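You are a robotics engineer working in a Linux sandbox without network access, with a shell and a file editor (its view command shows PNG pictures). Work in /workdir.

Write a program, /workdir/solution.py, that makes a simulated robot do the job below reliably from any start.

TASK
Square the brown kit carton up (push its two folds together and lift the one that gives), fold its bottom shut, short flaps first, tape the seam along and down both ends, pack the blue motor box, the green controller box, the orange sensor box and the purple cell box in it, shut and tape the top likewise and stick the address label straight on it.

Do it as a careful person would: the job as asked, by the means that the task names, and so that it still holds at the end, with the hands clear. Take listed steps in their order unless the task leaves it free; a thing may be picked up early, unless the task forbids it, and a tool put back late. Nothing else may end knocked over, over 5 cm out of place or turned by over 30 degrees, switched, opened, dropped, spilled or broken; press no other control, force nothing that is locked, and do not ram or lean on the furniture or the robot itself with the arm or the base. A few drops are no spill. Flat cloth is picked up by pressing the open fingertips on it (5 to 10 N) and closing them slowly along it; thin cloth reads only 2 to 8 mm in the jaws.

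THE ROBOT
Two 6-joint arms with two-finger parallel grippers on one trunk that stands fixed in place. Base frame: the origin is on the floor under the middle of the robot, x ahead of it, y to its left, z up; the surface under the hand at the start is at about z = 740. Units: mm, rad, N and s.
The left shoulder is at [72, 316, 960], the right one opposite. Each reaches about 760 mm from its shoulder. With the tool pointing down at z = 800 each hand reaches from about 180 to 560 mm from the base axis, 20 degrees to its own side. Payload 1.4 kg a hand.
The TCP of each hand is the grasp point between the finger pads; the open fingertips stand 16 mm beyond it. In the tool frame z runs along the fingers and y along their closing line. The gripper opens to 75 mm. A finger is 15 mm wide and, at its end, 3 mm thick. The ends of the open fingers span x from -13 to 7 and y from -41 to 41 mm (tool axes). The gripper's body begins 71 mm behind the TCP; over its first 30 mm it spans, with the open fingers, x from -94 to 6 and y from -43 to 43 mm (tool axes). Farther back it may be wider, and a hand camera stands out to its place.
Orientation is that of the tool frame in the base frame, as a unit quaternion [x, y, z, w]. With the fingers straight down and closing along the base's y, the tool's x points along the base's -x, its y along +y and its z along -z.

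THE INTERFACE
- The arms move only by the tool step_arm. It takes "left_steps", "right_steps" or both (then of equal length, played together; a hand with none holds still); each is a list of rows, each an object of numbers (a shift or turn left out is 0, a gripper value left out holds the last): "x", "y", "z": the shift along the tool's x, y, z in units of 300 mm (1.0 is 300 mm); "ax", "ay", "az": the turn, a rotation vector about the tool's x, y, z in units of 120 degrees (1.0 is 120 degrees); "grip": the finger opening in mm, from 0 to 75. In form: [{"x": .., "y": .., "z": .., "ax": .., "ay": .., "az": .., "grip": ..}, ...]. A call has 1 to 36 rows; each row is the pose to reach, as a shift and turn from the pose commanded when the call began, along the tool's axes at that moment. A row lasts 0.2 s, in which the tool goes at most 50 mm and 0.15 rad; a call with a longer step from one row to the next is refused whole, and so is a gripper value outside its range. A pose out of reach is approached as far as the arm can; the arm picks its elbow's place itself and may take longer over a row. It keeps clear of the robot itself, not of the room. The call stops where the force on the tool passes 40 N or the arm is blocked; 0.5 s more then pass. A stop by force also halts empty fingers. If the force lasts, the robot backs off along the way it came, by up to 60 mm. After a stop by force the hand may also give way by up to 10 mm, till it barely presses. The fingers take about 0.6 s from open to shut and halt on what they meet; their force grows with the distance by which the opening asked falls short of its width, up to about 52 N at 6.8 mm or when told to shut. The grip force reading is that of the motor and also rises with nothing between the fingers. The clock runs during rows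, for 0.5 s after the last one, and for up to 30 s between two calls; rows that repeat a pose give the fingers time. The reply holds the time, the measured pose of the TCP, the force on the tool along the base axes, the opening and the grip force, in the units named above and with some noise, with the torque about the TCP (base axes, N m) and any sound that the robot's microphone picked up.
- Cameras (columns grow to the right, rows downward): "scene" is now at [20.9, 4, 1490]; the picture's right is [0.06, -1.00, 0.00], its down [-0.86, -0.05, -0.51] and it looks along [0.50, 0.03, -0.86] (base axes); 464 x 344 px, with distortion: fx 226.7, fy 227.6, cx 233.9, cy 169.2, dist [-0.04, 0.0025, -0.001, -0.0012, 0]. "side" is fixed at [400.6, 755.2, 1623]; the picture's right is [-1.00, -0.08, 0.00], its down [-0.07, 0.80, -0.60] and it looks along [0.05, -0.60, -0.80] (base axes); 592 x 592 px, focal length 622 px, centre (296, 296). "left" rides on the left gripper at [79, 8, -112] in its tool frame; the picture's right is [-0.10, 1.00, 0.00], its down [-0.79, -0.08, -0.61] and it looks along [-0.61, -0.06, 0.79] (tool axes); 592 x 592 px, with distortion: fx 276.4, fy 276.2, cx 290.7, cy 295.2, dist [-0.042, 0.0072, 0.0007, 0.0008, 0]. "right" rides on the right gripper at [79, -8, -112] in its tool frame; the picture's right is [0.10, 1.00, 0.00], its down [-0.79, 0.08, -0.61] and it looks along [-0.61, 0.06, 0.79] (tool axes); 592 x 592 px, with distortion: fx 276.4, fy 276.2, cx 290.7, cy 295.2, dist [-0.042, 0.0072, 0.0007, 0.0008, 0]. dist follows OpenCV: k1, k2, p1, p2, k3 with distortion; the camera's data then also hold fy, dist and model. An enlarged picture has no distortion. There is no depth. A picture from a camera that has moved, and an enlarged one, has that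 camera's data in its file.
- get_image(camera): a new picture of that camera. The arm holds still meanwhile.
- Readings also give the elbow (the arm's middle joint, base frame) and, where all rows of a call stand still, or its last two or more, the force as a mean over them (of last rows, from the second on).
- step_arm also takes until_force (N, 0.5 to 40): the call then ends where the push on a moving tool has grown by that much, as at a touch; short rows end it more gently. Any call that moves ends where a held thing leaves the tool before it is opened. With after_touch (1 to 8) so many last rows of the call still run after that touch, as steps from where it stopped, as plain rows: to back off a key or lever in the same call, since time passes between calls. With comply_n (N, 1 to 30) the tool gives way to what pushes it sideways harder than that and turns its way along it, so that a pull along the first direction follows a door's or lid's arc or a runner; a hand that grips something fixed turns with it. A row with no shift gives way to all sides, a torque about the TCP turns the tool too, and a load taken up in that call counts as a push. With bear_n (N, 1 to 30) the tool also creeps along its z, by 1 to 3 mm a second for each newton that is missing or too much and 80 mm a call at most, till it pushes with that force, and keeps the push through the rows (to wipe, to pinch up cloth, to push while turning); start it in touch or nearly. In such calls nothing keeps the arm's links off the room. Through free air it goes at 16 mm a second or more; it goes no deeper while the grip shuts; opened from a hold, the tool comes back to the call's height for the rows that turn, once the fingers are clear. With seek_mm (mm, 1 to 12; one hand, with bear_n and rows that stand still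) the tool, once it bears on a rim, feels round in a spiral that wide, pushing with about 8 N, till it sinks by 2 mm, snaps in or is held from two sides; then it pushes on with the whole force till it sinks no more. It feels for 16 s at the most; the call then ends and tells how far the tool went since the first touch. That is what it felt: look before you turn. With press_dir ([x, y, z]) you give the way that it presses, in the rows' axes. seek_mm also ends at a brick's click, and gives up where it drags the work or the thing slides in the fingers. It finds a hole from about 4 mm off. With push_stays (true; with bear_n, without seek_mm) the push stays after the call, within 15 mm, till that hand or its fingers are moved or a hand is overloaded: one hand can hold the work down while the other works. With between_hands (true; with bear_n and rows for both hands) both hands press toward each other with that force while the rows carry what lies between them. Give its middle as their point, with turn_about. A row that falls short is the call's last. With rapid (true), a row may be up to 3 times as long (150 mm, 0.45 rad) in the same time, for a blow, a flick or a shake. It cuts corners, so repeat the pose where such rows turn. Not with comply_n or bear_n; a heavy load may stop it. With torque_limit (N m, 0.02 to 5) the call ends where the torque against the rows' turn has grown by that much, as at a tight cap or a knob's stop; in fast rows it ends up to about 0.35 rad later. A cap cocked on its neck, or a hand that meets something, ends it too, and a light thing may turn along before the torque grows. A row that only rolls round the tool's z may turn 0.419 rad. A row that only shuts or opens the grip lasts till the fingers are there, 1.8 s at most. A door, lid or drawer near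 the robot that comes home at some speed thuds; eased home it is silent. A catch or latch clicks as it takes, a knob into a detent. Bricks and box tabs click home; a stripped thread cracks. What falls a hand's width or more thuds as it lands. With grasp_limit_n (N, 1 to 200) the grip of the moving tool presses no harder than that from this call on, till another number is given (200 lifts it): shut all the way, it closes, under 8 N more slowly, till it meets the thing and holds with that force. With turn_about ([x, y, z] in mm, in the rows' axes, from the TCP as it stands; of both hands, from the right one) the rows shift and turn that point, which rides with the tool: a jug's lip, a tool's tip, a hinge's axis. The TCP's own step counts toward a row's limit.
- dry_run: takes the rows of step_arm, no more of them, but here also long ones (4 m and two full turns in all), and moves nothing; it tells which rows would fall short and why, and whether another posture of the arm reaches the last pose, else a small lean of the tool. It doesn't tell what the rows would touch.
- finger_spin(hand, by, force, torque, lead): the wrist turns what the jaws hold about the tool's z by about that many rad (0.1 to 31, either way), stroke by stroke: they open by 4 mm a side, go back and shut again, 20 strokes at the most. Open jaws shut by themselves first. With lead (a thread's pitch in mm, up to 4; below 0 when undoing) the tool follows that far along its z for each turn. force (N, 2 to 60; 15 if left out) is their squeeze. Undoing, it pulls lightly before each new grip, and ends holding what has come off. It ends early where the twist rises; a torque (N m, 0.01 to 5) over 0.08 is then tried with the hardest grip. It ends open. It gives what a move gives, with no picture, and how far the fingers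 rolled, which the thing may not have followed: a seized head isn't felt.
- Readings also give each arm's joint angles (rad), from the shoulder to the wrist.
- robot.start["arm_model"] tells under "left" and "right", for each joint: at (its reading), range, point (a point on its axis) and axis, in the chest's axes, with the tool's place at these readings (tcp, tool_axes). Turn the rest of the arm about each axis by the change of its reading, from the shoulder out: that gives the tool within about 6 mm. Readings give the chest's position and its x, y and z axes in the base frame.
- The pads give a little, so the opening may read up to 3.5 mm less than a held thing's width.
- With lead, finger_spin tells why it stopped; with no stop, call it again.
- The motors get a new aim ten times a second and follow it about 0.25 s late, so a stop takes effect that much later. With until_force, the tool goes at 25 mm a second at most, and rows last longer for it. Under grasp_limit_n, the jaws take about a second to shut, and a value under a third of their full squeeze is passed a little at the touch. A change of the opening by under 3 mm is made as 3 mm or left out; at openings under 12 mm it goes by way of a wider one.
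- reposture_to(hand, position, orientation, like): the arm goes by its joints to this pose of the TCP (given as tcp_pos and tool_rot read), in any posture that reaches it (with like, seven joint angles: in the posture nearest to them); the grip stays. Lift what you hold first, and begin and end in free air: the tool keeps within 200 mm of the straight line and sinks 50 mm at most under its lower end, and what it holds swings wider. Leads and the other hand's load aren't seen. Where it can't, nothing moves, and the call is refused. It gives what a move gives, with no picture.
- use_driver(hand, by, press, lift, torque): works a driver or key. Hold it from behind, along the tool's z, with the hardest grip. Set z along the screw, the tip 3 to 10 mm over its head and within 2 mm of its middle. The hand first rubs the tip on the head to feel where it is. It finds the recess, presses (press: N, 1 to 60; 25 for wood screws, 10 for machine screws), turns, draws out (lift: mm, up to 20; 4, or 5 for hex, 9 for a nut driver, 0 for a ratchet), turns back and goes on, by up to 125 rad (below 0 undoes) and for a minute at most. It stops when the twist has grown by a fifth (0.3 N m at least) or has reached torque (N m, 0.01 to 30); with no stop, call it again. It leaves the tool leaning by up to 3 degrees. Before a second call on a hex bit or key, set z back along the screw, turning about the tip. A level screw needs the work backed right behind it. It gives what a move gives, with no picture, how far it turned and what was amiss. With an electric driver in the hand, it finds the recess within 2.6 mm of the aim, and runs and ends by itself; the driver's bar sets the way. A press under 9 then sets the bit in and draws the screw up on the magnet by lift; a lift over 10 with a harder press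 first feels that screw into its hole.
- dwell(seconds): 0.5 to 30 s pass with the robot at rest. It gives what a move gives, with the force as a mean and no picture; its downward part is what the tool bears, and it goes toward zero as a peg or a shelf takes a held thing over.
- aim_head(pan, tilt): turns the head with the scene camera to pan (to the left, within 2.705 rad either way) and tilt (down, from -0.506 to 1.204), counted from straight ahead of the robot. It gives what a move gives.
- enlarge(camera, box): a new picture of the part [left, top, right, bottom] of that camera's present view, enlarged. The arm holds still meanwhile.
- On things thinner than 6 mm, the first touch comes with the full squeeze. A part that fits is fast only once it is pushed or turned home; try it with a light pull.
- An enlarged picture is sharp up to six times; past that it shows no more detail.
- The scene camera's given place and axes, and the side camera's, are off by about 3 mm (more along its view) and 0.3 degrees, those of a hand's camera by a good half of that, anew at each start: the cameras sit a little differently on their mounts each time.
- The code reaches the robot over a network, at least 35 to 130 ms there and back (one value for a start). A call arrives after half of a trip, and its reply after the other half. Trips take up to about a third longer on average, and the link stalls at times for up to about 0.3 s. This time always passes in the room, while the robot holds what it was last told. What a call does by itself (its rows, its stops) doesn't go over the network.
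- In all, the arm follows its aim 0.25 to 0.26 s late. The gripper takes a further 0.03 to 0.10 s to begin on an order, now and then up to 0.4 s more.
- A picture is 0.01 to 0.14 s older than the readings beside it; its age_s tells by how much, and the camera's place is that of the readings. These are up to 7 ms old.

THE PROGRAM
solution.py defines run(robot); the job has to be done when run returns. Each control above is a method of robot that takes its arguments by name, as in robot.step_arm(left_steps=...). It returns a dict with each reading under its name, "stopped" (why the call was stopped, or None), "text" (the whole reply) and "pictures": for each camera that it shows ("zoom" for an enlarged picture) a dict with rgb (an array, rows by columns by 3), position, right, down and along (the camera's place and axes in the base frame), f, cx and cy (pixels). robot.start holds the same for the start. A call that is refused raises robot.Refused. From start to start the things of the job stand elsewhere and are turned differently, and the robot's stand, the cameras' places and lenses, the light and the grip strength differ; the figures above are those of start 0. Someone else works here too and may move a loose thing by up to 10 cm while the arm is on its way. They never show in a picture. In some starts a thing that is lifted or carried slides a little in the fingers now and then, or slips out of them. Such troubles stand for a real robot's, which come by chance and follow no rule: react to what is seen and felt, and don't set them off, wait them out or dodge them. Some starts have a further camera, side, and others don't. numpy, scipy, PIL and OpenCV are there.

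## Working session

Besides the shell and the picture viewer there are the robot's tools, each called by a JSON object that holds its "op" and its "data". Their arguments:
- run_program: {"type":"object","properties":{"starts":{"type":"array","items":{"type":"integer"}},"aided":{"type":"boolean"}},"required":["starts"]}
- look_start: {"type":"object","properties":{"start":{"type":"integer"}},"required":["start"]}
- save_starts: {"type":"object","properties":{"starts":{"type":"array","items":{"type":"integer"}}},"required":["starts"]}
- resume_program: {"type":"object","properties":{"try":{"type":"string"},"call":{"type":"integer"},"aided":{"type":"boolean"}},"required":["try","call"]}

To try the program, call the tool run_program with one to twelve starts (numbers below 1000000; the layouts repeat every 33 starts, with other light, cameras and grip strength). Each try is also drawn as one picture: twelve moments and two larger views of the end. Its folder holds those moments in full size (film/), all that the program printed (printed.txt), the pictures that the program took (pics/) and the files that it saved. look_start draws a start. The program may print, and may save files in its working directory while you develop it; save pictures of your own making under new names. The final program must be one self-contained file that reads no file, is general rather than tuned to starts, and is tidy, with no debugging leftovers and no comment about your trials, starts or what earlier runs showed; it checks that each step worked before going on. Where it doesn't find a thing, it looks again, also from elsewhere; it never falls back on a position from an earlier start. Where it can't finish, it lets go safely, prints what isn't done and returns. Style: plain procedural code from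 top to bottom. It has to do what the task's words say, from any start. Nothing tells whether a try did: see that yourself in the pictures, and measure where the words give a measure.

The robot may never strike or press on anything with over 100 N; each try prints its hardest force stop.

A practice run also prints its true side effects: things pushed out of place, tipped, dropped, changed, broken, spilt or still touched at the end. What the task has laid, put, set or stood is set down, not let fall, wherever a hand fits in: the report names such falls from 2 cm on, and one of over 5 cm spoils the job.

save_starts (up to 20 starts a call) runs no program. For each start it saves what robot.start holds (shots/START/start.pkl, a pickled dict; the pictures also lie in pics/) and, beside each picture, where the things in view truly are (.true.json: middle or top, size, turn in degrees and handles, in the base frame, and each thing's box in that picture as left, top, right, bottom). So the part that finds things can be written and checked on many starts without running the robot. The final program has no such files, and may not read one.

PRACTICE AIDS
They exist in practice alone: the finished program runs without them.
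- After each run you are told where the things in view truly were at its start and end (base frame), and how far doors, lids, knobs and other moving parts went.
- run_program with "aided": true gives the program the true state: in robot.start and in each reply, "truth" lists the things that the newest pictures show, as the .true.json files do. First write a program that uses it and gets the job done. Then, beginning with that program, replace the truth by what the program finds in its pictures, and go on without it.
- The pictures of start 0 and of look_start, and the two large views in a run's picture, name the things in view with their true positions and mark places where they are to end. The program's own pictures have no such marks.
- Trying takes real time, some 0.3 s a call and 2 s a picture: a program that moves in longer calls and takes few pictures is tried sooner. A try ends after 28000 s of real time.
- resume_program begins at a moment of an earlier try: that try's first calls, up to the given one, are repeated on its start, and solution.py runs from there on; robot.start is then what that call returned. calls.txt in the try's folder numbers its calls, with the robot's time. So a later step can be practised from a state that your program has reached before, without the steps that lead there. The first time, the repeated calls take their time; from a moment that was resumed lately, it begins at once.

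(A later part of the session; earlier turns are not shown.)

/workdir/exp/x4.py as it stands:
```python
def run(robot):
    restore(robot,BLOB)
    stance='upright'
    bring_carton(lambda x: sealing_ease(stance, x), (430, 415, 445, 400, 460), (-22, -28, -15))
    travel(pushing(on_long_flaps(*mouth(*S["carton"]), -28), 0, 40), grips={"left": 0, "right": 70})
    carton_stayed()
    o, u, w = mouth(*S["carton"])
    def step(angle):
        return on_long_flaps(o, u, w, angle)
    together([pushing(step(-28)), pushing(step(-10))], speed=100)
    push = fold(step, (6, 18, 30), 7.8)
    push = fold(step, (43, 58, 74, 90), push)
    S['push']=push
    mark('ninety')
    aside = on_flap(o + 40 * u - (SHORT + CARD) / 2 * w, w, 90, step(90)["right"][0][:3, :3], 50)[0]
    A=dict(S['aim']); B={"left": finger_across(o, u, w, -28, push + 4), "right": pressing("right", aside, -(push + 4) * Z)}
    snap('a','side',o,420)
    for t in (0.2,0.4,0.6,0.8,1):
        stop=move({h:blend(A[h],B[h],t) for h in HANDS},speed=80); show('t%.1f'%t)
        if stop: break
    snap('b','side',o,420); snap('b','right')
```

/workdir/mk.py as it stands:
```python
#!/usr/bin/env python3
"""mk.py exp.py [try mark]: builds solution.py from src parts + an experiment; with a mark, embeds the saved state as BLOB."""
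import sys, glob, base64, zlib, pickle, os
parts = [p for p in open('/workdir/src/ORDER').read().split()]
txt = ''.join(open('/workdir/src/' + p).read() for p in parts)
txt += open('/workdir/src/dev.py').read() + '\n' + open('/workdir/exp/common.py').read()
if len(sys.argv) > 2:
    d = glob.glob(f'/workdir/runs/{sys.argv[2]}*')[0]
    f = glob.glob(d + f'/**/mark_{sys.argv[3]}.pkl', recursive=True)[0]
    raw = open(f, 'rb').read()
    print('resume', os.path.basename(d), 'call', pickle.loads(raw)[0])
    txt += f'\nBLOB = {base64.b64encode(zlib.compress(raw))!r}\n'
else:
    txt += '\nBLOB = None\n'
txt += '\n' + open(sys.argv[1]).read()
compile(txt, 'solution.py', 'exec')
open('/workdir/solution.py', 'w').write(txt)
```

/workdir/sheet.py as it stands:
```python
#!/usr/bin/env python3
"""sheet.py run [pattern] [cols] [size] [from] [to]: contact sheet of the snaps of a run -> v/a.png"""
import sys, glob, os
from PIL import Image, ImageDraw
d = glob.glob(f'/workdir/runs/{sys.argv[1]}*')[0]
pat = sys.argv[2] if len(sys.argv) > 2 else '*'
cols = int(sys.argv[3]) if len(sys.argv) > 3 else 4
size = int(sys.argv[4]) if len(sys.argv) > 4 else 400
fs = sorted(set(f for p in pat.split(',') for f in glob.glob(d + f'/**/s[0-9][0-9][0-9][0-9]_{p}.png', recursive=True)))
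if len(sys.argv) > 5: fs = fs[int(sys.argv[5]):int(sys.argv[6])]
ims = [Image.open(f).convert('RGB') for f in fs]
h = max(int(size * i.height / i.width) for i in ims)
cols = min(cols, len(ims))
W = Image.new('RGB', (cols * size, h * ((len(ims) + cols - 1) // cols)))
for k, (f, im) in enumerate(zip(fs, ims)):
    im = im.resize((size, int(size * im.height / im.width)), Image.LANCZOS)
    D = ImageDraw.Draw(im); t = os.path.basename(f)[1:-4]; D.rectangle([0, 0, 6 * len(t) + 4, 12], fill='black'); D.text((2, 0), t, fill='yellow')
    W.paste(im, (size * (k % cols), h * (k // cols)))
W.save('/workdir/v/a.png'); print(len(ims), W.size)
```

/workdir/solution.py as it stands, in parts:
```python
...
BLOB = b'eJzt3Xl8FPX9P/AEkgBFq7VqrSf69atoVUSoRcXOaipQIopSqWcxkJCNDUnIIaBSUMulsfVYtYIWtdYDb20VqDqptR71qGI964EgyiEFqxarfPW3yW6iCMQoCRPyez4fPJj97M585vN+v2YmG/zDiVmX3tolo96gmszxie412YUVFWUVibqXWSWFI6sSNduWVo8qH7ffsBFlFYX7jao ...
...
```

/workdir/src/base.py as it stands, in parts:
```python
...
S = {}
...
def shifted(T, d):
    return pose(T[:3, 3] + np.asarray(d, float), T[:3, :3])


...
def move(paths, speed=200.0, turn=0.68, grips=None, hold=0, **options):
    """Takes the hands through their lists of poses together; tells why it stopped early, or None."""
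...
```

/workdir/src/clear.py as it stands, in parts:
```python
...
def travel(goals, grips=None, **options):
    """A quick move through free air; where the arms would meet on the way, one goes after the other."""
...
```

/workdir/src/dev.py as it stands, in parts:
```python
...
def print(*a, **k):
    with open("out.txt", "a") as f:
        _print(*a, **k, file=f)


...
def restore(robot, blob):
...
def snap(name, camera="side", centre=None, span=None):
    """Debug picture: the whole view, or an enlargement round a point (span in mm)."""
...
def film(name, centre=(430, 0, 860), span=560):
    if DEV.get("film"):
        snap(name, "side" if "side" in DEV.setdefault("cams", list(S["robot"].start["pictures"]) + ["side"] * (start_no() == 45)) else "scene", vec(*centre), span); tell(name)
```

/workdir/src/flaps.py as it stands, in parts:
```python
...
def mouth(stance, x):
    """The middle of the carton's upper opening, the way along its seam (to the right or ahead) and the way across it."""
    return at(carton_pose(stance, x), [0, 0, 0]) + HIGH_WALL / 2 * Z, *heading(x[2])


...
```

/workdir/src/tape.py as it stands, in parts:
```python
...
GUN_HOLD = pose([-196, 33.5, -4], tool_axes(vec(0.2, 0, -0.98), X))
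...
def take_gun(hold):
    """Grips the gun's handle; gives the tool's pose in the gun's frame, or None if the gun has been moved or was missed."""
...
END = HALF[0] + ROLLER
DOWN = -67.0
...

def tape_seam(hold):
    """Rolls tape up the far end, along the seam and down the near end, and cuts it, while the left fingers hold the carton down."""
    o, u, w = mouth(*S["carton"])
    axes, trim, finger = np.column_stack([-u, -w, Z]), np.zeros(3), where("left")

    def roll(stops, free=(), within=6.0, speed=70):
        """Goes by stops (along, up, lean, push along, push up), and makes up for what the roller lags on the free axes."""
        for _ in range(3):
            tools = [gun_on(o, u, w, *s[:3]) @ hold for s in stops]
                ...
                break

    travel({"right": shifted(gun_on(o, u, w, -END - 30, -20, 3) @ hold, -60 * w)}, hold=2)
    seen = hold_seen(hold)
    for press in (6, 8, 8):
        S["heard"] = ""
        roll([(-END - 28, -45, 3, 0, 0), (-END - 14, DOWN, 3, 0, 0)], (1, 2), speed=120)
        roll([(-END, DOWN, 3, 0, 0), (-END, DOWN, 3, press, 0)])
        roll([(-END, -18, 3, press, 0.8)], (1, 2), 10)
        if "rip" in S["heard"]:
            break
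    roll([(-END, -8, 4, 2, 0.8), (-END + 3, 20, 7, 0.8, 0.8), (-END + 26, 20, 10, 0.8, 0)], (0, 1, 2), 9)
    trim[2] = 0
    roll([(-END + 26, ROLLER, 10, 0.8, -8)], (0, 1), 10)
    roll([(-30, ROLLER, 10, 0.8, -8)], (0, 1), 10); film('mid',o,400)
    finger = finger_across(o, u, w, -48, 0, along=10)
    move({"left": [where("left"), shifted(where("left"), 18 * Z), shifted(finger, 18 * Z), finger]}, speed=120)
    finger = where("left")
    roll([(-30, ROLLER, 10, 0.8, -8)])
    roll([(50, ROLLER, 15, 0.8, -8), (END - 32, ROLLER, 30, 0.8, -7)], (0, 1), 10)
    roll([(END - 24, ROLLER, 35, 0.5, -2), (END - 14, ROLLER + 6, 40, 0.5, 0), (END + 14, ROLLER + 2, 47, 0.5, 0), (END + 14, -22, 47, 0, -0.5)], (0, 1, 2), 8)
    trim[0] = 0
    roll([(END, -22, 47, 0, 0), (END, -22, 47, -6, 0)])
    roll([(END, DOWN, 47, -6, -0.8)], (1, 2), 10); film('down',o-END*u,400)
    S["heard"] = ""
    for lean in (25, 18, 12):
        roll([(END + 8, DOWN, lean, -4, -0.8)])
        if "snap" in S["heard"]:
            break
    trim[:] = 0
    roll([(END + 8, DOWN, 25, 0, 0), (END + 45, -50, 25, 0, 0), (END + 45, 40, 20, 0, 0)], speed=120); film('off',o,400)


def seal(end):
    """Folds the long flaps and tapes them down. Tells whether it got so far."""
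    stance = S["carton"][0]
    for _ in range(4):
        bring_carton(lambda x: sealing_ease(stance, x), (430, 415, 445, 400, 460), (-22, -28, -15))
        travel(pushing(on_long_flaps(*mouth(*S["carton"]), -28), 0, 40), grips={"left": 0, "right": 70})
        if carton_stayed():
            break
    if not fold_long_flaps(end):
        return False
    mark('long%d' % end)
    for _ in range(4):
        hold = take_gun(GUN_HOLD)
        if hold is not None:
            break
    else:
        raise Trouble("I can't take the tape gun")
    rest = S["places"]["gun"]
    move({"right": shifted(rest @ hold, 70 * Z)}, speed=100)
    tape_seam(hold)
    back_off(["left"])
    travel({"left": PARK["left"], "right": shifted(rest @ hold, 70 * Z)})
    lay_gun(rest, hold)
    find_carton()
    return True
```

```bash
cd /workdir; sed -n '15,200p' runs/084_start45/out.txt | cut -c1-220; ./sheet.py 084 '*' 3 500
```

```text
[418] 90 5.6 {'l': ([6.0, 4.0], -1.4), 'r': ([11.0, -7.0], -2.0)} carton ([456.0, 165.0, 792.0], -24.0, 90) bbf=90.2 btf=90.4 bw=92.5 ftf=90.4 lbf=89.9 ltf=95.8 lw=87.5 rtf=92.2 rw=87.5
[420] both l tip [366.5  91.4 855.4] off [ 33.7 -35.8  74.8] roff [-15.6 -10.7  -4.8] F [-1.4  0.  20.3] w 0.0 m 0.58 
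[420] both r tip [459.5  60.5 857.4] off [43.1 41.7 73.2] roff [ 10.6 -11.5   1.5] F [-1.  -0.6 10.1] w 69.7 m 0.97 
tip -58.19758642198408 -25.649251273029293 4.2009203579286805
== mark long1 call 421 t 593.7
[424] SEEN gun [ 334.3 -412.3   61.5] ([332.0, -418.0, 769.0], 60.0, 0)
[427] at gun r tip [ 322.4 -466.6  747.7] off [0.9 1.1 1.9] roff [ 0.3 -0.3 -0.4] F [-0.8 -0.1  0.4] w 49.9 m 0.79 
[428] gripped r tip [ 322.2 -467.2  747.7] off [0.8 0.5 1.9] roff [ 0.1 -0.5 -0.4] F [-0.6  1.3  1. ] w 21.9 m 0.79 
in hand [ 3.2 -4.3 -0. ] 0.9487753494107974
[433] [-139.5  -67.     3.     0.     0. ] at [-140.3   -2.   -61. ] lean 3 roll -0 trim [0. 0. 0.] F [-2.7 -2.5 -2.4] L [62.1 28.7  2.3] apart 170 []
[434] [-125.5  -67.     3.     6.     0. ] at [-125.1    0.7  -69. ] lean 3 roll 0 trim [ 0.  -0.3 -0.7] F [-7.6 -1.1 -2.6] L [61.2 29.2  2.8] apart 155 ['heard: rip']
[435] [-125.5  -18.     3.     6.     0.8] at [-125.2    2.3  -26.6] lean 2 roll 1 trim [ 0.  -0.3 -0.7] F [-3.5  1.8 -7.5] L [61.4 28.1  2.7] apart 166 ['heard: rip, snap, rip']
[436] [-99.5  20.   10.    0.8   0. ] at [-84.3   1.6  16.3] lean 7 roll 1 trim [0.  0.2 0.3] F [-4.2 -5.2 -3.4] L [62.4 28.9  2.4] apart 112 ['heard: rip']
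[437] [-99.5  20.   10.    0.8   0. ] at [-95.2   1.4  18.8] lean 9 roll 0 trim [-0.6  0.2  0.3] F [-1.9 -1.7 -3.4] L [62.4 29.   2.4] apart 120 []
[438] [-99.5  12.   10.    0.8  -8. ] at [-94.1   4.8  11.3] lean 9 roll 1 trim [-0.8  0.1  0. ] F [0.6 0.5 3.3] L [62.3 29.   2.4] apart 119 ['heard: rip']
[439] [-30.   12.   10.    0.8  -8. ] at [-40.5  -1.6  12.5] lean 11 roll -0 trim [-1.  -0.3  0. ] F [-3.2 -2.7  4.1] L [62.4 28.9  2.3] apart 61 ['heard: rip']
[440] [-30.   12.   10.    0.8  -8. ] at [-38.4  -2.1  12.1] lean 11 roll -0 trim [-0.5 -0.3  0. ] F [-2.2 -2.   1.3] L [62.5 28.9  2.3] apart 60 []
[441] mid carton ([456.0, 165.0, 792.0], -24.0, 90) bbf=90.1 btf=90.4 bw=92.5 ftf=90.0 lbf=89.8 ltf=95.8 lw=87.5 rtf=92.4 rw=87.5
[443] [-30.   12.   10.    0.8  -8. ] at [-34.4  -1.7  12.3] lean 10 roll -0 trim [-0.2 -0.2  0. ] F [-0.6 -1.8  1.5] L [  5.4 -39.6   2.3] apart 26 []
[444] [93.5 12.  30.   0.8 -7. ] at [95.7 -0.9 14.1] lean 29 roll -1 trim [-0.2 -0.2  0. ] F [ 0.1 -2.   2.2] L [  5.8 -39.2   2. ] apart 37 ['heard: rip, rip, rip']
[445] [139.5 -22.   47.    0.   -0.5] at [139.4  -1.9 -18.2] lean 47 roll 0 trim [-0.3 -0.2  0. ] F [ 0.5  0.8 -3.9] L [  6.1 -39.2   2.1] apart 10 []
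[446] [125.5 -22.   47.   -6.    0. ] at [123.4  -0.2 -22.3] lean 48 roll 0 trim [ 0.  -0.3 -0.4] F [ 5.1  0.6 -5.9] L [  6.  -38.4   2.4] apart 16 ['heard: rip']
[447] [125.5 -67.   47.   -6.   -0.8] at [124.2   1.1 -66.3] lean 48 roll 1 trim [ 0.  -0.3 -0.4] F [ 5.3  2.5 -0.8] L [  6.  -38.1   2.3] apart 23 ['heard: rip, snap, rip']
[448] down carton ([456.0, 165.0, 792.0], -24.0, 90) bbf=90.1 btf=90.4 bw=92.5 ftf=90.2 lbf=89.8 ltf=95.8 lw=87.5 rtf=92.4 rw=87.5
[449] [133.5 -67.   25.   -4.   -0.8] at [130.4 -17.4 -48.4] lean 27 roll -3 trim [ 0.  -0.5 -0.5] F [ 6.5 -1.1 -4.5] L [  6.2 -38.2   2.1] apart 49 []
[450] [133.5 -67.   18.   -4.   -0.8] at [133.5 -24.5 -40.9] lean 20 roll -5 trim [ 0.  -0.5 -0.5] F [ 5.4  0.5 -0.8] L [  6.2 -38.1   2.2] apart 38 []
[451] [133.5 -67.   12.   -4.   -0.8] at [136.3 -29.4 -35.3] lean 13 roll -6 trim [ 0.  -0.5 -0.5] F [ 5.2  0.5 -1.1] L [  6.2 -38.1   2.2] apart 28 []
[452] [170.5  40.   20.    0.    0. ] at [171.2  -3.9  40.1] lean 20 roll -0 trim [0. 0. 0.] F [ 0.4 -3.6 -4.9] L [  6.3 -37.9   2.1] apart 45 ['heard: snap']
[453] off carton ([456.0, 165.0, 792.0], -24.0, 90) bbf=90.1 btf=90.4 bw=92.5 ftf=90.2 lbf=89.7 ltf=95.8 lw=87.5 rtf=92.2 rw=87.5
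[459] laid r tip [ 323.5 -467.6  747.8] off [ 0.6 -1.6  4.2] roff [-0.1 -0.2 -0.1] F [ 2.1 -2.4 -4.2] w 21.9 m 0.78 
[464] SEEN upright [429.8  94.4 -23.9  87.2] share 0.95 TRUE upright [428.   93.6 -24.   87.5] rms 0.3 err [ 1.8  0.8  0.1 -0.2]
sealed True
== mark sealed call 464 t 665.7
[469] SEEN gun [ 337.1 -413.1   60. ] ([332.0, -417.0, 769.0], 60.0, 0)
[471] at gun r tip [ 325.6 -467.6  749.9] off [ 0.2 -1.3  1.2] roff [-0.3 -0.2 -0. ] F [-0.6  0.4  1.6] w 49.9 m 0.36 
[472] gripped r tip [ 325.6 -466.5  749.7] off [ 0.2 -0.2  1.1] roff [-0.2 -0.2  0.1] F [ 0.2 -1.4  1.8] w 21.9 m 0.36 
[475] laid r tip [ 428.9 -308.3  749.3] off [ 2.1 -2.5  3.1] roff [-0.1 -0.3 -0. ] F [ 0.9 -0.4 -3.2] w 21.9 m 0.96 
[478] SEEN gun [ 481.  -293.5    0. ] ([479.0, -296.0, 769.0], 0.0, 0)
[479] home carton ([456.0, 165.0, 792.0], -24.0, 90) bbf=90.0 btf=90.3 bw=92.5 ftf=90.2 ltf=95.8 lw=87.5 rtf=92.2 rw=87.5
== mark home call 480 t 684.7
6 (1500, 1000)
```

View /workdir/v/a.png

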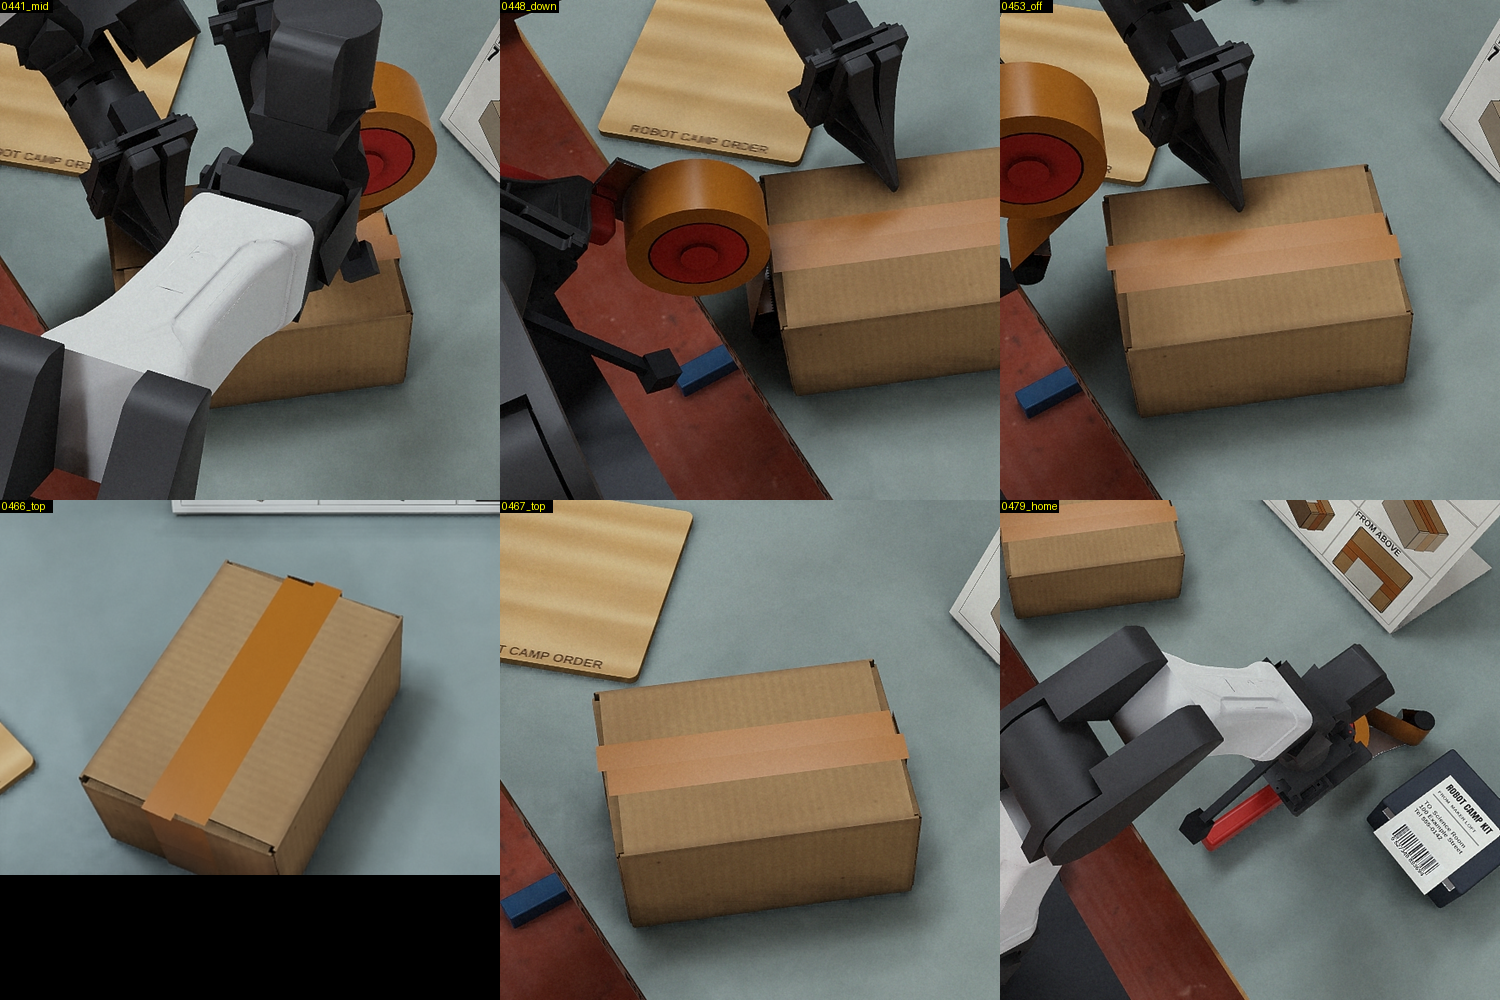

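```bash
cd /workdir; grep -o "^#[0-9]* .*heard[^|]*" runs/072_start45/log.txt | sed 's/real.*heard/ heard/' | cut -c1-200; grep "roller\|at \[" runs/072_start45/out.txt | cut -c1-220; echo; grep "^#43[45]\|^#44[67]\|^#452" runs/084_start45/log.txt | grep -o "heard.*" | cut -c1-300
```

```text
#184 step_arm {'right_steps': 4, 'left_steps': 4}  heard: rip
#185 step_arm {'right_steps': 10, 'left_steps': 10}  heard: rip
#187 step_arm {'right_steps': 6, 'left_steps': 6}  heard: rip
#188 step_arm {'right_steps': 5, 'left_steps': 5}  heard: rip
#195 step_arm {'right_steps': 15, 'left_steps': 15}  heard: rip, rip, rip
#199 step_arm {'right_steps': 4, 'left_steps': 4}  heard: rip
#201 step_arm {'right_steps': 4, 'left_steps': 4}  heard: rip
#203 step_arm {'right_steps': 5, 'left_steps': 5}  heard: snap
[182] [-139.5  -62.     3.     0.     0. ] at [-138.6    1.3  -62.6] lean 2 roll 0 trim [0. 0. 0.] F [-5.7 -1.6 -3.7] L [62.7 26.  -0.1] [-3.3  0.  23.4] apart 173 []
[183] [-125.5  -62.     3.     6.     0. ] at [-120.5    0.1  -61.7] lean 2 roll -0 trim [ 0.  -0.2 -0. ] F [-10.6  -1.4  -2.3] L [63.2 24.5 -1.4] [-0.1 -0.8 22.8] apart 158 []
[184] [-125.5  -18.     3.     6.     0.8] at [-119.6    2.   -24.8] lean 1 roll 1 trim [ 0.  -0.2 -0. ] F [-4.   1.5 -6.2] L [63.2 24.5 -1.4] [ 1.2  0.5 23.9] apart 162 ['heard: rip']
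[185] [-99.5  20.   10.    0.8   0. ] at [-85.3  -1.4  19.7] lean 8 roll -0 trim [0.  0.  0.7] F [-1.   0.3 -4.3] L [63.6 26.3 -0.4] [-2.5  1.2 23.3] apart 114 ['heard: rip']
[186] [-99.5  20.   10.    0.8   0. ] at [-94.7   0.2  18.8] lean 9 roll -0 trim [-0.6  0.2  0.5] F [ 0.7  0.8 -4.7] L [63.6 26.3 -0.4] [-2.2  0.5 23.4] apart 121 []
[187] [-99.5  12.   10.    0.8  -8. ] at [-91.1   3.6  11.1] lean 8 roll 0 trim [-0.8  0.3  0. ] F [4.  2.  0.4] L [63.7 26.2 -0.5] [-2.4  0.9 23.6] apart 119 ['heard: rip']
[188] [-30.   12.   10.    0.8  -8. ] at [-41.3   0.2  10.9] lean 11 roll -0 trim [-1.1 -0.   0. ] F [0.4 1.1 1.6] L [63.8 26.2 -0.5] [-2.6  0.1 24.6] apart 64 ['heard: rip']
[189] [-30.   12.   10.    0.8  -8. ] at [-40.4   0.9  10.8] lean 11 roll 0 trim [-0.6 -0.2  0. ] F [-1.5 -0.4  3.5] L [63.8 26.1 -0.6] [-3.3  0.3 23.4] apart 64 []
[190] [-30.   12.   10.    0.8  -8. ] at [-28.9  -2.   11.1] lean 10 roll -0 trim [-0.1 -0.5  0. ] F [-2.2  0.1  4.1] L [63.8 26.1 -0.6] [-3.1  0.3 24.1] apart 55 []
[193] [-30.   12.   10.    0.8  -8. ] at [-27.7  -1.4  11.1] lean 9 roll -0 trim [-0.2 -0.3  0. ] F [-1.3 -1.   4.2] L [  5.9 -39.7  -2.9] [ 0.2  0.2 25.6] apart 21 []
[195] [93.5 12.  30.   0.8 -7. ] at [96.6 -3.9 11.2] lean 29 roll -1 trim [-0.2 -0.3  0. ] F [-1.3 -1.5  4.5] L [  5.9 -40.1  -2.9] [-0.6  0.5 24.5] apart 34 ['heard: rip, rip, rip']
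[197] [139.5 -22.   47.    0.   -0.5] at [137.3   1.8 -21.5] lean 47 roll 0 trim [-0.4 -0.   0. ] F [-0.7 -0.9 -2. ] L [  6.1 -39.5  -2.4] [-1.6  0.1 23.6] apart 89 []
[199] [125.5 -22.   47.   -6.    0. ] at [128.5  -4.5 -17.5] lean 47 roll -1 trim [ 0.  -0.3 -0.2] F [ 5.9  0.2 -5.1] L [  7.5 -38.   -1.9] [-3.9  0.2 24.8] apart 78 ['heard: rip']
[201] [125.5 -60.   47.   -6.   -0.8] at [128.8  -5.2 -55.8] lean 47 roll -1 trim [ 0.  -0.3 -0.2] F [ 5.2 -1.8 -5. ] L [  7.5 -38.1  -2. ] [-2.5  0.2 23.5] apart 79 ['heard: rip']
[203] [133.5 -60.   25.   -4.   -0.8] at [136.9 -11.3 -51.6] lean 25 roll -2 trim [ 0.   0.  -0.3] F [ 6.7  2.1 -4.4] L [  7.8 -38.2  -2.3] [-1.8  0.4 22.9] apart 54 ['heard: snap']
[205] [170.5  40.   20.    0.    0. ] at [169.9  -2.5  40.7] lean 20 roll -1 trim [0. 0. 0.] F [ 0.9  4.5 -8.6] L [  8.2 -38.6  -2.7] [ 0.3 -0.8 23.5] apart 75 []

heard: rip
heard: rip, snap, rip
heard: rip
heard: rip, snap, rip
heard: snap
```

```bash
cd /workdir; python3 - <<'E'
from PIL import Image
import glob
a=Image.open('runs/084_start45/s0466_top.png'); b=Image.open('runs/084_start45/s0467_top.png'); print(a.size,b.size)
W=Image.new('RGB',(1500,750))
w,h=a.size
W.paste(a.crop((int(w*.15),int(h*.68),int(w*.58),h)).resize((750,int(750*.32*h/(.43*w))),Image.LANCZOS),(0,0))
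W.paste(a.crop((int(w*.45),int(h*.14),int(w*.8),int(h*.36))).resize((700,330),Image.LANCZOS),(0,415))
W.paste(b.resize((750,750),Image.LANCZOS),(750,0))
W.save('v/a.png')
E
```

```text
(464, 348) (592, 592)
```

View /workdir/v/a.png

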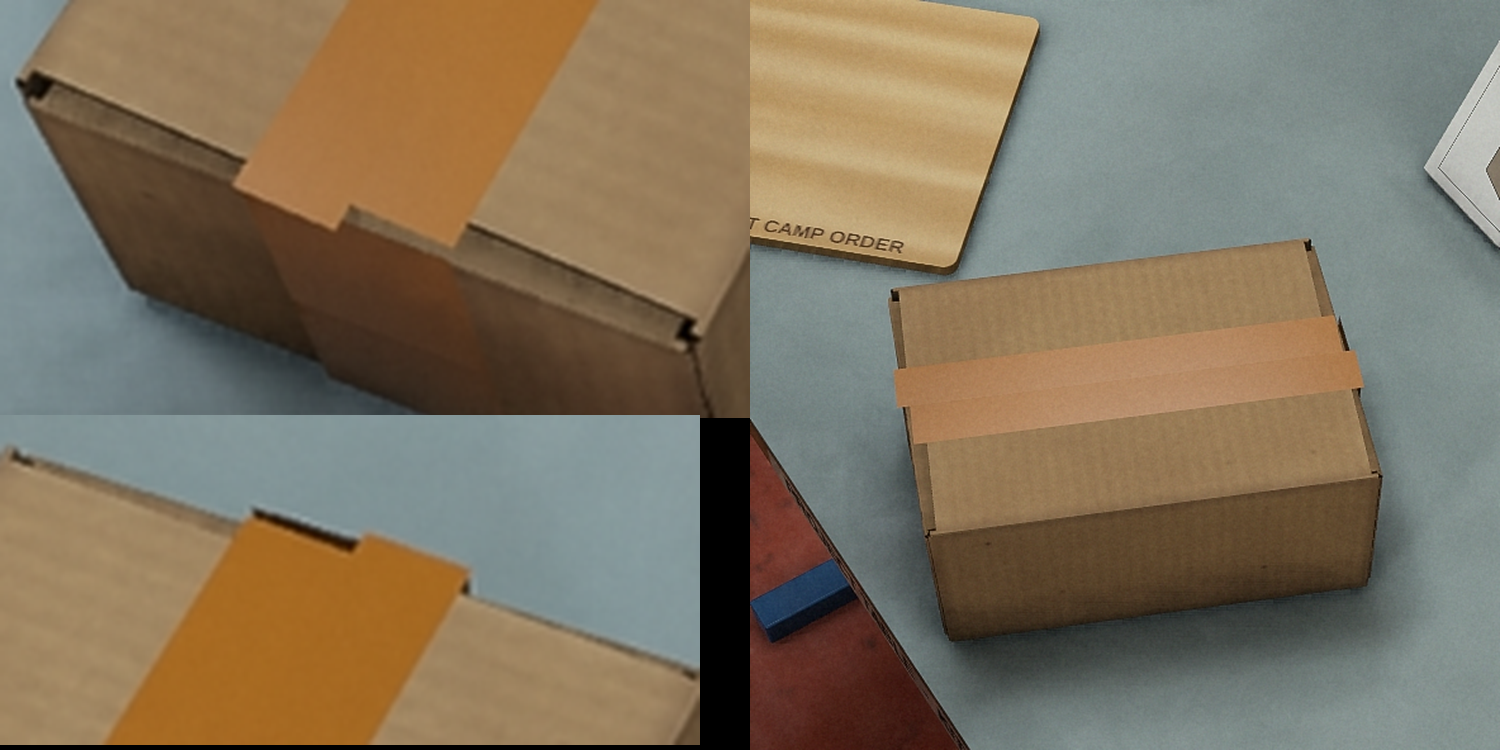

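```bash
cd /workdir; python3 - <<'E'
s=open('src/tape.py').read()
t=s[s.index('def tape_seam'):s.index('def seal(')]
t=t.replace("""        roll([(-END, -18, 3, press, 0.8)], (1, 2), 10)
""","""        for z in range(-60,-17,7): roll([(-END, z, 3, press, 0.8)])
""").replace("""    roll([(END, DOWN, 47, -6, -0.8)], (1, 2), 10); film('down',o-END*u,400)
""","""    for z in range(-25,-68,-7): roll([(END, z, 47, -6, -0.8)])
    snap('down','side',o-END*u-50*Z,200)
""").replace("for lean in (25, 18, 12):","for lean in (40,33,26,18):").replace("""        if "snap" in S["heard"]:""","""        snap('cut','side',o-END*u-50*Z,200)
        if "snap" in S["heard"]:""")
open('exp/x5.py','w').write(t+'''
def run(robot):
    restore(robot,BLOB)
    hold = take_gun(GUN_HOLD)
    rest = S["places"]["gun"]
    move({"right": shifted(rest @ hold, 70 * Z)}, speed=100)
    o,u,w=mouth(*S['carton'])
    snap('near','scene',o-113*u-50*Z,130)
    tape_seam(hold)
    travel({"right": shifted(rest @ hold, 70 * Z)})
    snap('near','scene',o-113*u-50*Z,130)
''')
E
./mk.py exp/x5.py 084 long1
```

```text
resume 084_start45 call 421
```

{"op": "resume_program", "data": {"try": "084_start45", "call": 421, "aided": false}}

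```text
start 45: the program ran to its end; ended at 659 s after 45 calls; force stops 0; side effects: kit carton front top is still touched; camp gun is still touched; picture: runs/085_start45/film.png
truly, at the start (base frame, mm): brown kit carton middle [479.0, 34.0, 742.0], turned -90.0 degrees; blue motor box middle [431.0, 501.0, 762.0], turned -42.0 degrees; brown kit carton inside top [435.0, 34.0, 818.0], turned -90.0 degrees; green controller box middle [499.0, 429.0, 759.0], turned -49.0 degrees; orange sensor box middle [354.0, 425.0, 760.0], turned -51.0 degrees; purple cell box middle [424.0, 353.0, 759.0], turned -40.0 degrees; address label middle [529.0, -450.0, 815.0], turned -90.0 degrees; red tape gun middle [476.0, -295.0, 769.0], turned 0.0 degrees; label feeder middle [555.0, -450.0, 777.0], turned -90.0 degrees; brown kit carton right bottom flap middle [394.0, -151.0, 744.0], turned to -0.0 degrees (shut 90.0, open 0.0); order board middle [425.0, 425.0, 744.0], turned -45.0 degrees; brown kit carton back bottom flap middle [390.0, -116.0, 751.0], turned to 0.0 degrees (shut 90.0, open 0.0); brown kit carton right wall middle [479.0, -151.0, 744.0], turned to 2.0 degrees (shut 90.0, open 0.0); brown kit carton back wall middle [479.0, -116.0, 751.0], turned to 178.0 degrees (shut 90.0, open 0.0); brown kit carton back top flap middle [568.0, -116.0, 751.0], turned to 0.0 degrees (shut 90.0, open 0.0)
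truly, at the end (base frame, mm): brown kit carton middle [456.0, 165.0, 792.0], turned -24.0 degrees; blue motor box middle [422.0, 147.0, 760.0], turned 63.0 degrees; green controller box middle [398.0, 96.0, 757.0], turned 64.0 degrees; address label middle [529.0, -450.0, 815.0], turned -90.0 degrees; brown kit carton front top flap middle [441.0, 130.0, 843.0], turned to 90.2 degrees (shut 90.0, open 0.0); red tape gun middle [332.0, -420.0, 841.0], turned 61.0 degrees; brown kit carton left top flap middle [361.0, 125.0, 835.0], turned to 95.8 degrees (shut 90.0, open 0.0); brown kit carton back top flap middle [415.0, 57.0, 843.0], turned to 90.3 degrees (shut 90.0, open 0.0); brown kit carton right top flap middle [494.0, 62.0, 838.0], turned to 92.2 degrees (shut 90.0, open 0.0); brown kit carton left wall middle [326.0, 139.0, 792.0], turned to 87.5 degrees (shut 90.0, open 0.0); brown kit carton left bottom flap middle [361.0, 125.0, 745.0], turned to 89.7 degrees (shut 90.0, open 0.0); brown kit carton back wall middle [399.0, 22.0, 792.0], turned to 92.5 degrees (shut 90.0, open 0.0); brown kit carton right wall middle [530.0, 47.0, 792.0], turned to 87.5 degrees (shut 90.0, open 0.0); brown kit carton back bottom flap middle [415.0, 57.0, 742.0], turned to 90.0 degrees (shut 90.0, open 0.0); label feeder middle [555.0, -450.0, 777.0], turned -90.0 degrees; order board middle [425.0, 425.0, 744.0], turned -45.0 degrees
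truly, parts that move: brown kit carton right bottom flap turns from 90 (shut) to 0 (open) degrees: -0 at the start, -0 to -0 on the way, -0 at the end; brown kit carton back bottom flap turns from 90 (shut) to 0 (open) degrees: 0 at the start, 0 to 90.2 on the way, 90 at the end; brown kit carton right wall turns from 90 (shut) to 0 (open) degrees: 2 at the start, 2 to 87.5 on the way, 87.5 at the end; brown kit carton back wall turns from 90 (shut) to 0 (open) degrees: 178 at the start, 92.5 to 178 on the way, 92.5 at the end; brown kit carton back top flap turns from 90 (shut) to 0 (open) degrees: 0 at the start, -0.2 to 90.4 on the way, 90.3 at the end; brown kit carton left wall turns from 90 (shut) to 0 (open) degrees: 87.5 at the start, 87.5 to 87.5 on the way, 87.5 at the end; brown kit carton left top flap turns from 90 (shut) to 0 (open) degrees: 95.9 at the start, 95.8 to 95.9 on the way, 95.8 at the end; brown kit carton front top flap turns from 90 (shut) to 0 (open) degrees: -1.3 at the start, -1.3 to 90.5 on the way, 90.2 at the end
```

```bash
cd /workdir; cat runs/085_start45/out.txt | sed 's/trim.*F \[/F [/; s/L \[.*apart//' | cut -c1-170; ./sheet.py 085 '*' 3 500
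```

```text
[424] SEEN gun [ 334.6 -412.8   61.5] None
[426] at gun r tip [ 323.6 -468.2  748.5] off [ 1.4 -0.5  3.3] roff [-0.2 -0.5 -0.6] F [-0.3 -1.  -0.1] w 49.9 m 0.78 
[427] gripped r tip [ 322.9 -468.3  747.5] off [ 0.7 -0.6  2.3] roff [-0.2 -0.4 -0.4] F [ 0.9 -0.5  1.1] w 21.9 m 0.78 
in hand [ 4.2 -5.   0. ] 0.9360501048686563
[433] [-139.5  -67.     3.     0.     0. ] at [-141.    -1.6  -58.8] lean 3 roll -1 F [-0.4  0.  -2.9]  170 []
[434] [-139.5  -67.     3.     0.     0. ] at [-138.5   -1.5  -64.1] lean 3 roll -0 F [ 1.6  0.9 -6.1]  168 []
[435] [-125.5  -67.     3.     6.     0. ] at [-125.4    2.2  -75.2] lean 3 roll 1 F [-7.4 -1.  -3.2]  157 ['heard: rip']
[436] [-125.5  -60.     3.     6.     0.8] at [-124.9    3.6  -69.2] lean 3 roll 1 F [-7.7 -0.8 -6.3]  157 []
[437] [-125.5  -53.     3.     6.     0.8] at [-125.1    3.3  -64.1] lean 2 roll 1 F [-4.2  0.8 -6.3]  158 ['heard: rip']
[438] [-125.5  -46.     3.     6.     0.8] at [-124.9    3.2  -57.6] lean 2 roll 1 F [-6.2  0.7 -5.9]  159 []
[439] [-125.5  -39.     3.     6.     0.8] at [-125.5    3.1  -50.7] lean 3 roll 1 F [-5.7  0.5 -6.2]  160 ['heard: snap, rip']
[440] [-125.5  -32.     3.     6.     0.8] at [-125.4    3.2  -43. ] lean 3 roll 1 F [-5.3  1.1 -6. ]  162 []
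[441] [-125.5  -25.     3.     6.     0.8] at [-125.7    3.7  -36.2] lean 3 roll 1 F [-5.   0.3 -6.6]  164 ['heard: rip']
[442] [-125.5  -18.     3.     6.     0.8] at [-125.4    3.4  -29.4] lean 3 roll 1 F [-5.3  0.5 -6.5]  166 []
[443] [-99.5  20.   10.    0.8   0. ] at [-84.   -2.1  18. ] lean 8 roll 0 F [-5.5 -4.1 -2.2]  112 []
[444] [-99.5  20.   10.    0.8   0. ] at [-90.4  -1.6  17.1] lean 9 roll 0 F [ 2.8  4.4 -5.1]  117 []
[445] [-99.5  20.   10.    0.8   0. ] at [-96.3   0.2  17. ] lean 9 roll 0 F [ 0.   0.4 -4.5]  122 []
[446] [-99.5  12.   10.    0.8  -8. ] at [-96.5   2.2  12.2] lean 9 roll 0 F [-2.9 -4.2  1.9]  122 ['heard: rip']
[447] [-30.   12.   10.    0.8  -8. ] at [-36.9  -0.2  13.2] lean 10 roll -0 F [-3.1 -3.2  3.3]  60 ['heard: rip']
[449] [-30.   12.   10.    0.8  -8. ] at [-36.3   0.1  12.6] lean 10 roll 0 F [-1.8 -0.4  1. ]  28 []
[450] [93.5 12.  30.   0.8 -7. ] at [87.7  1.  13.9] lean 30 roll 0 F [-1.6 -2.4  2.2]  35 ['heard: rip, rip, rip']
[451] [139.5 -22.   47.    0.   -0.5] at [134.4   4.9 -23.1] lean 47 roll 1 F [ 0.2 -1.9 -1.4]  12 []
[452] [125.5 -22.   47.   -6.    0. ] at [123.2   2.6 -21.9] lean 48 roll 1 F [ 7.8 -1.5 -4.9]  16 ['heard: rip']
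[453] [125.5 -25.   47.   -6.   -0.8] at [123.5   2.4 -23.3] lean 48 roll 0 F [ 6.3  2.8 -2.5]  16 []
[454] [125.5 -32.   47.   -6.   -0.8] at [123.5   2.9 -30.6] lean 48 roll 1 F [ 5.8  0.1 -0.9]  16 []
[455] [125.5 -39.   47.   -6.   -0.8] at [123.7   2.8 -37.2] lean 48 roll 1 F [ 7.2  0.4 -1.8]  16 []
[456] [125.5 -46.   47.   -6.   -0.8] at [123.6   1.8 -45. ] lean 48 roll 1 F [ 6.7 -0.4 -2.5]  17 ['heard: rip']
[457] [125.5 -53.   47.   -6.   -0.8] at [123.8   1.8 -52.4] lean 48 roll 1 F [ 5.3  0.4 -2.1]  19 ['heard: snap, rip']
[458] [125.5 -60.   47.   -6.   -0.8] at [123.7   1.4 -59.4] lean 48 roll 1 F [ 5.8 -0.3 -2.2]  21 []
[459] [125.5 -67.   47.   -6.   -0.8] at [124.3   0.7 -66.3] lean 48 roll 0 F [ 7.  -1.1 -1.7]  23 ['heard: rip']
[461] [133.5 -67.   40.   -4.   -0.8] at [123.2   1.9 -66.1] lean 42 roll 1 F [ 3.5 -1.1 -4.3]  30 ['heard: snap']
[463] [170.5  40.   20.    0.    0. ] at [171.   -4.6  40.2] lean 20 roll -1 F [ 0.7  0.7 -7.5]  45 []
4 (1500, 1000)
```

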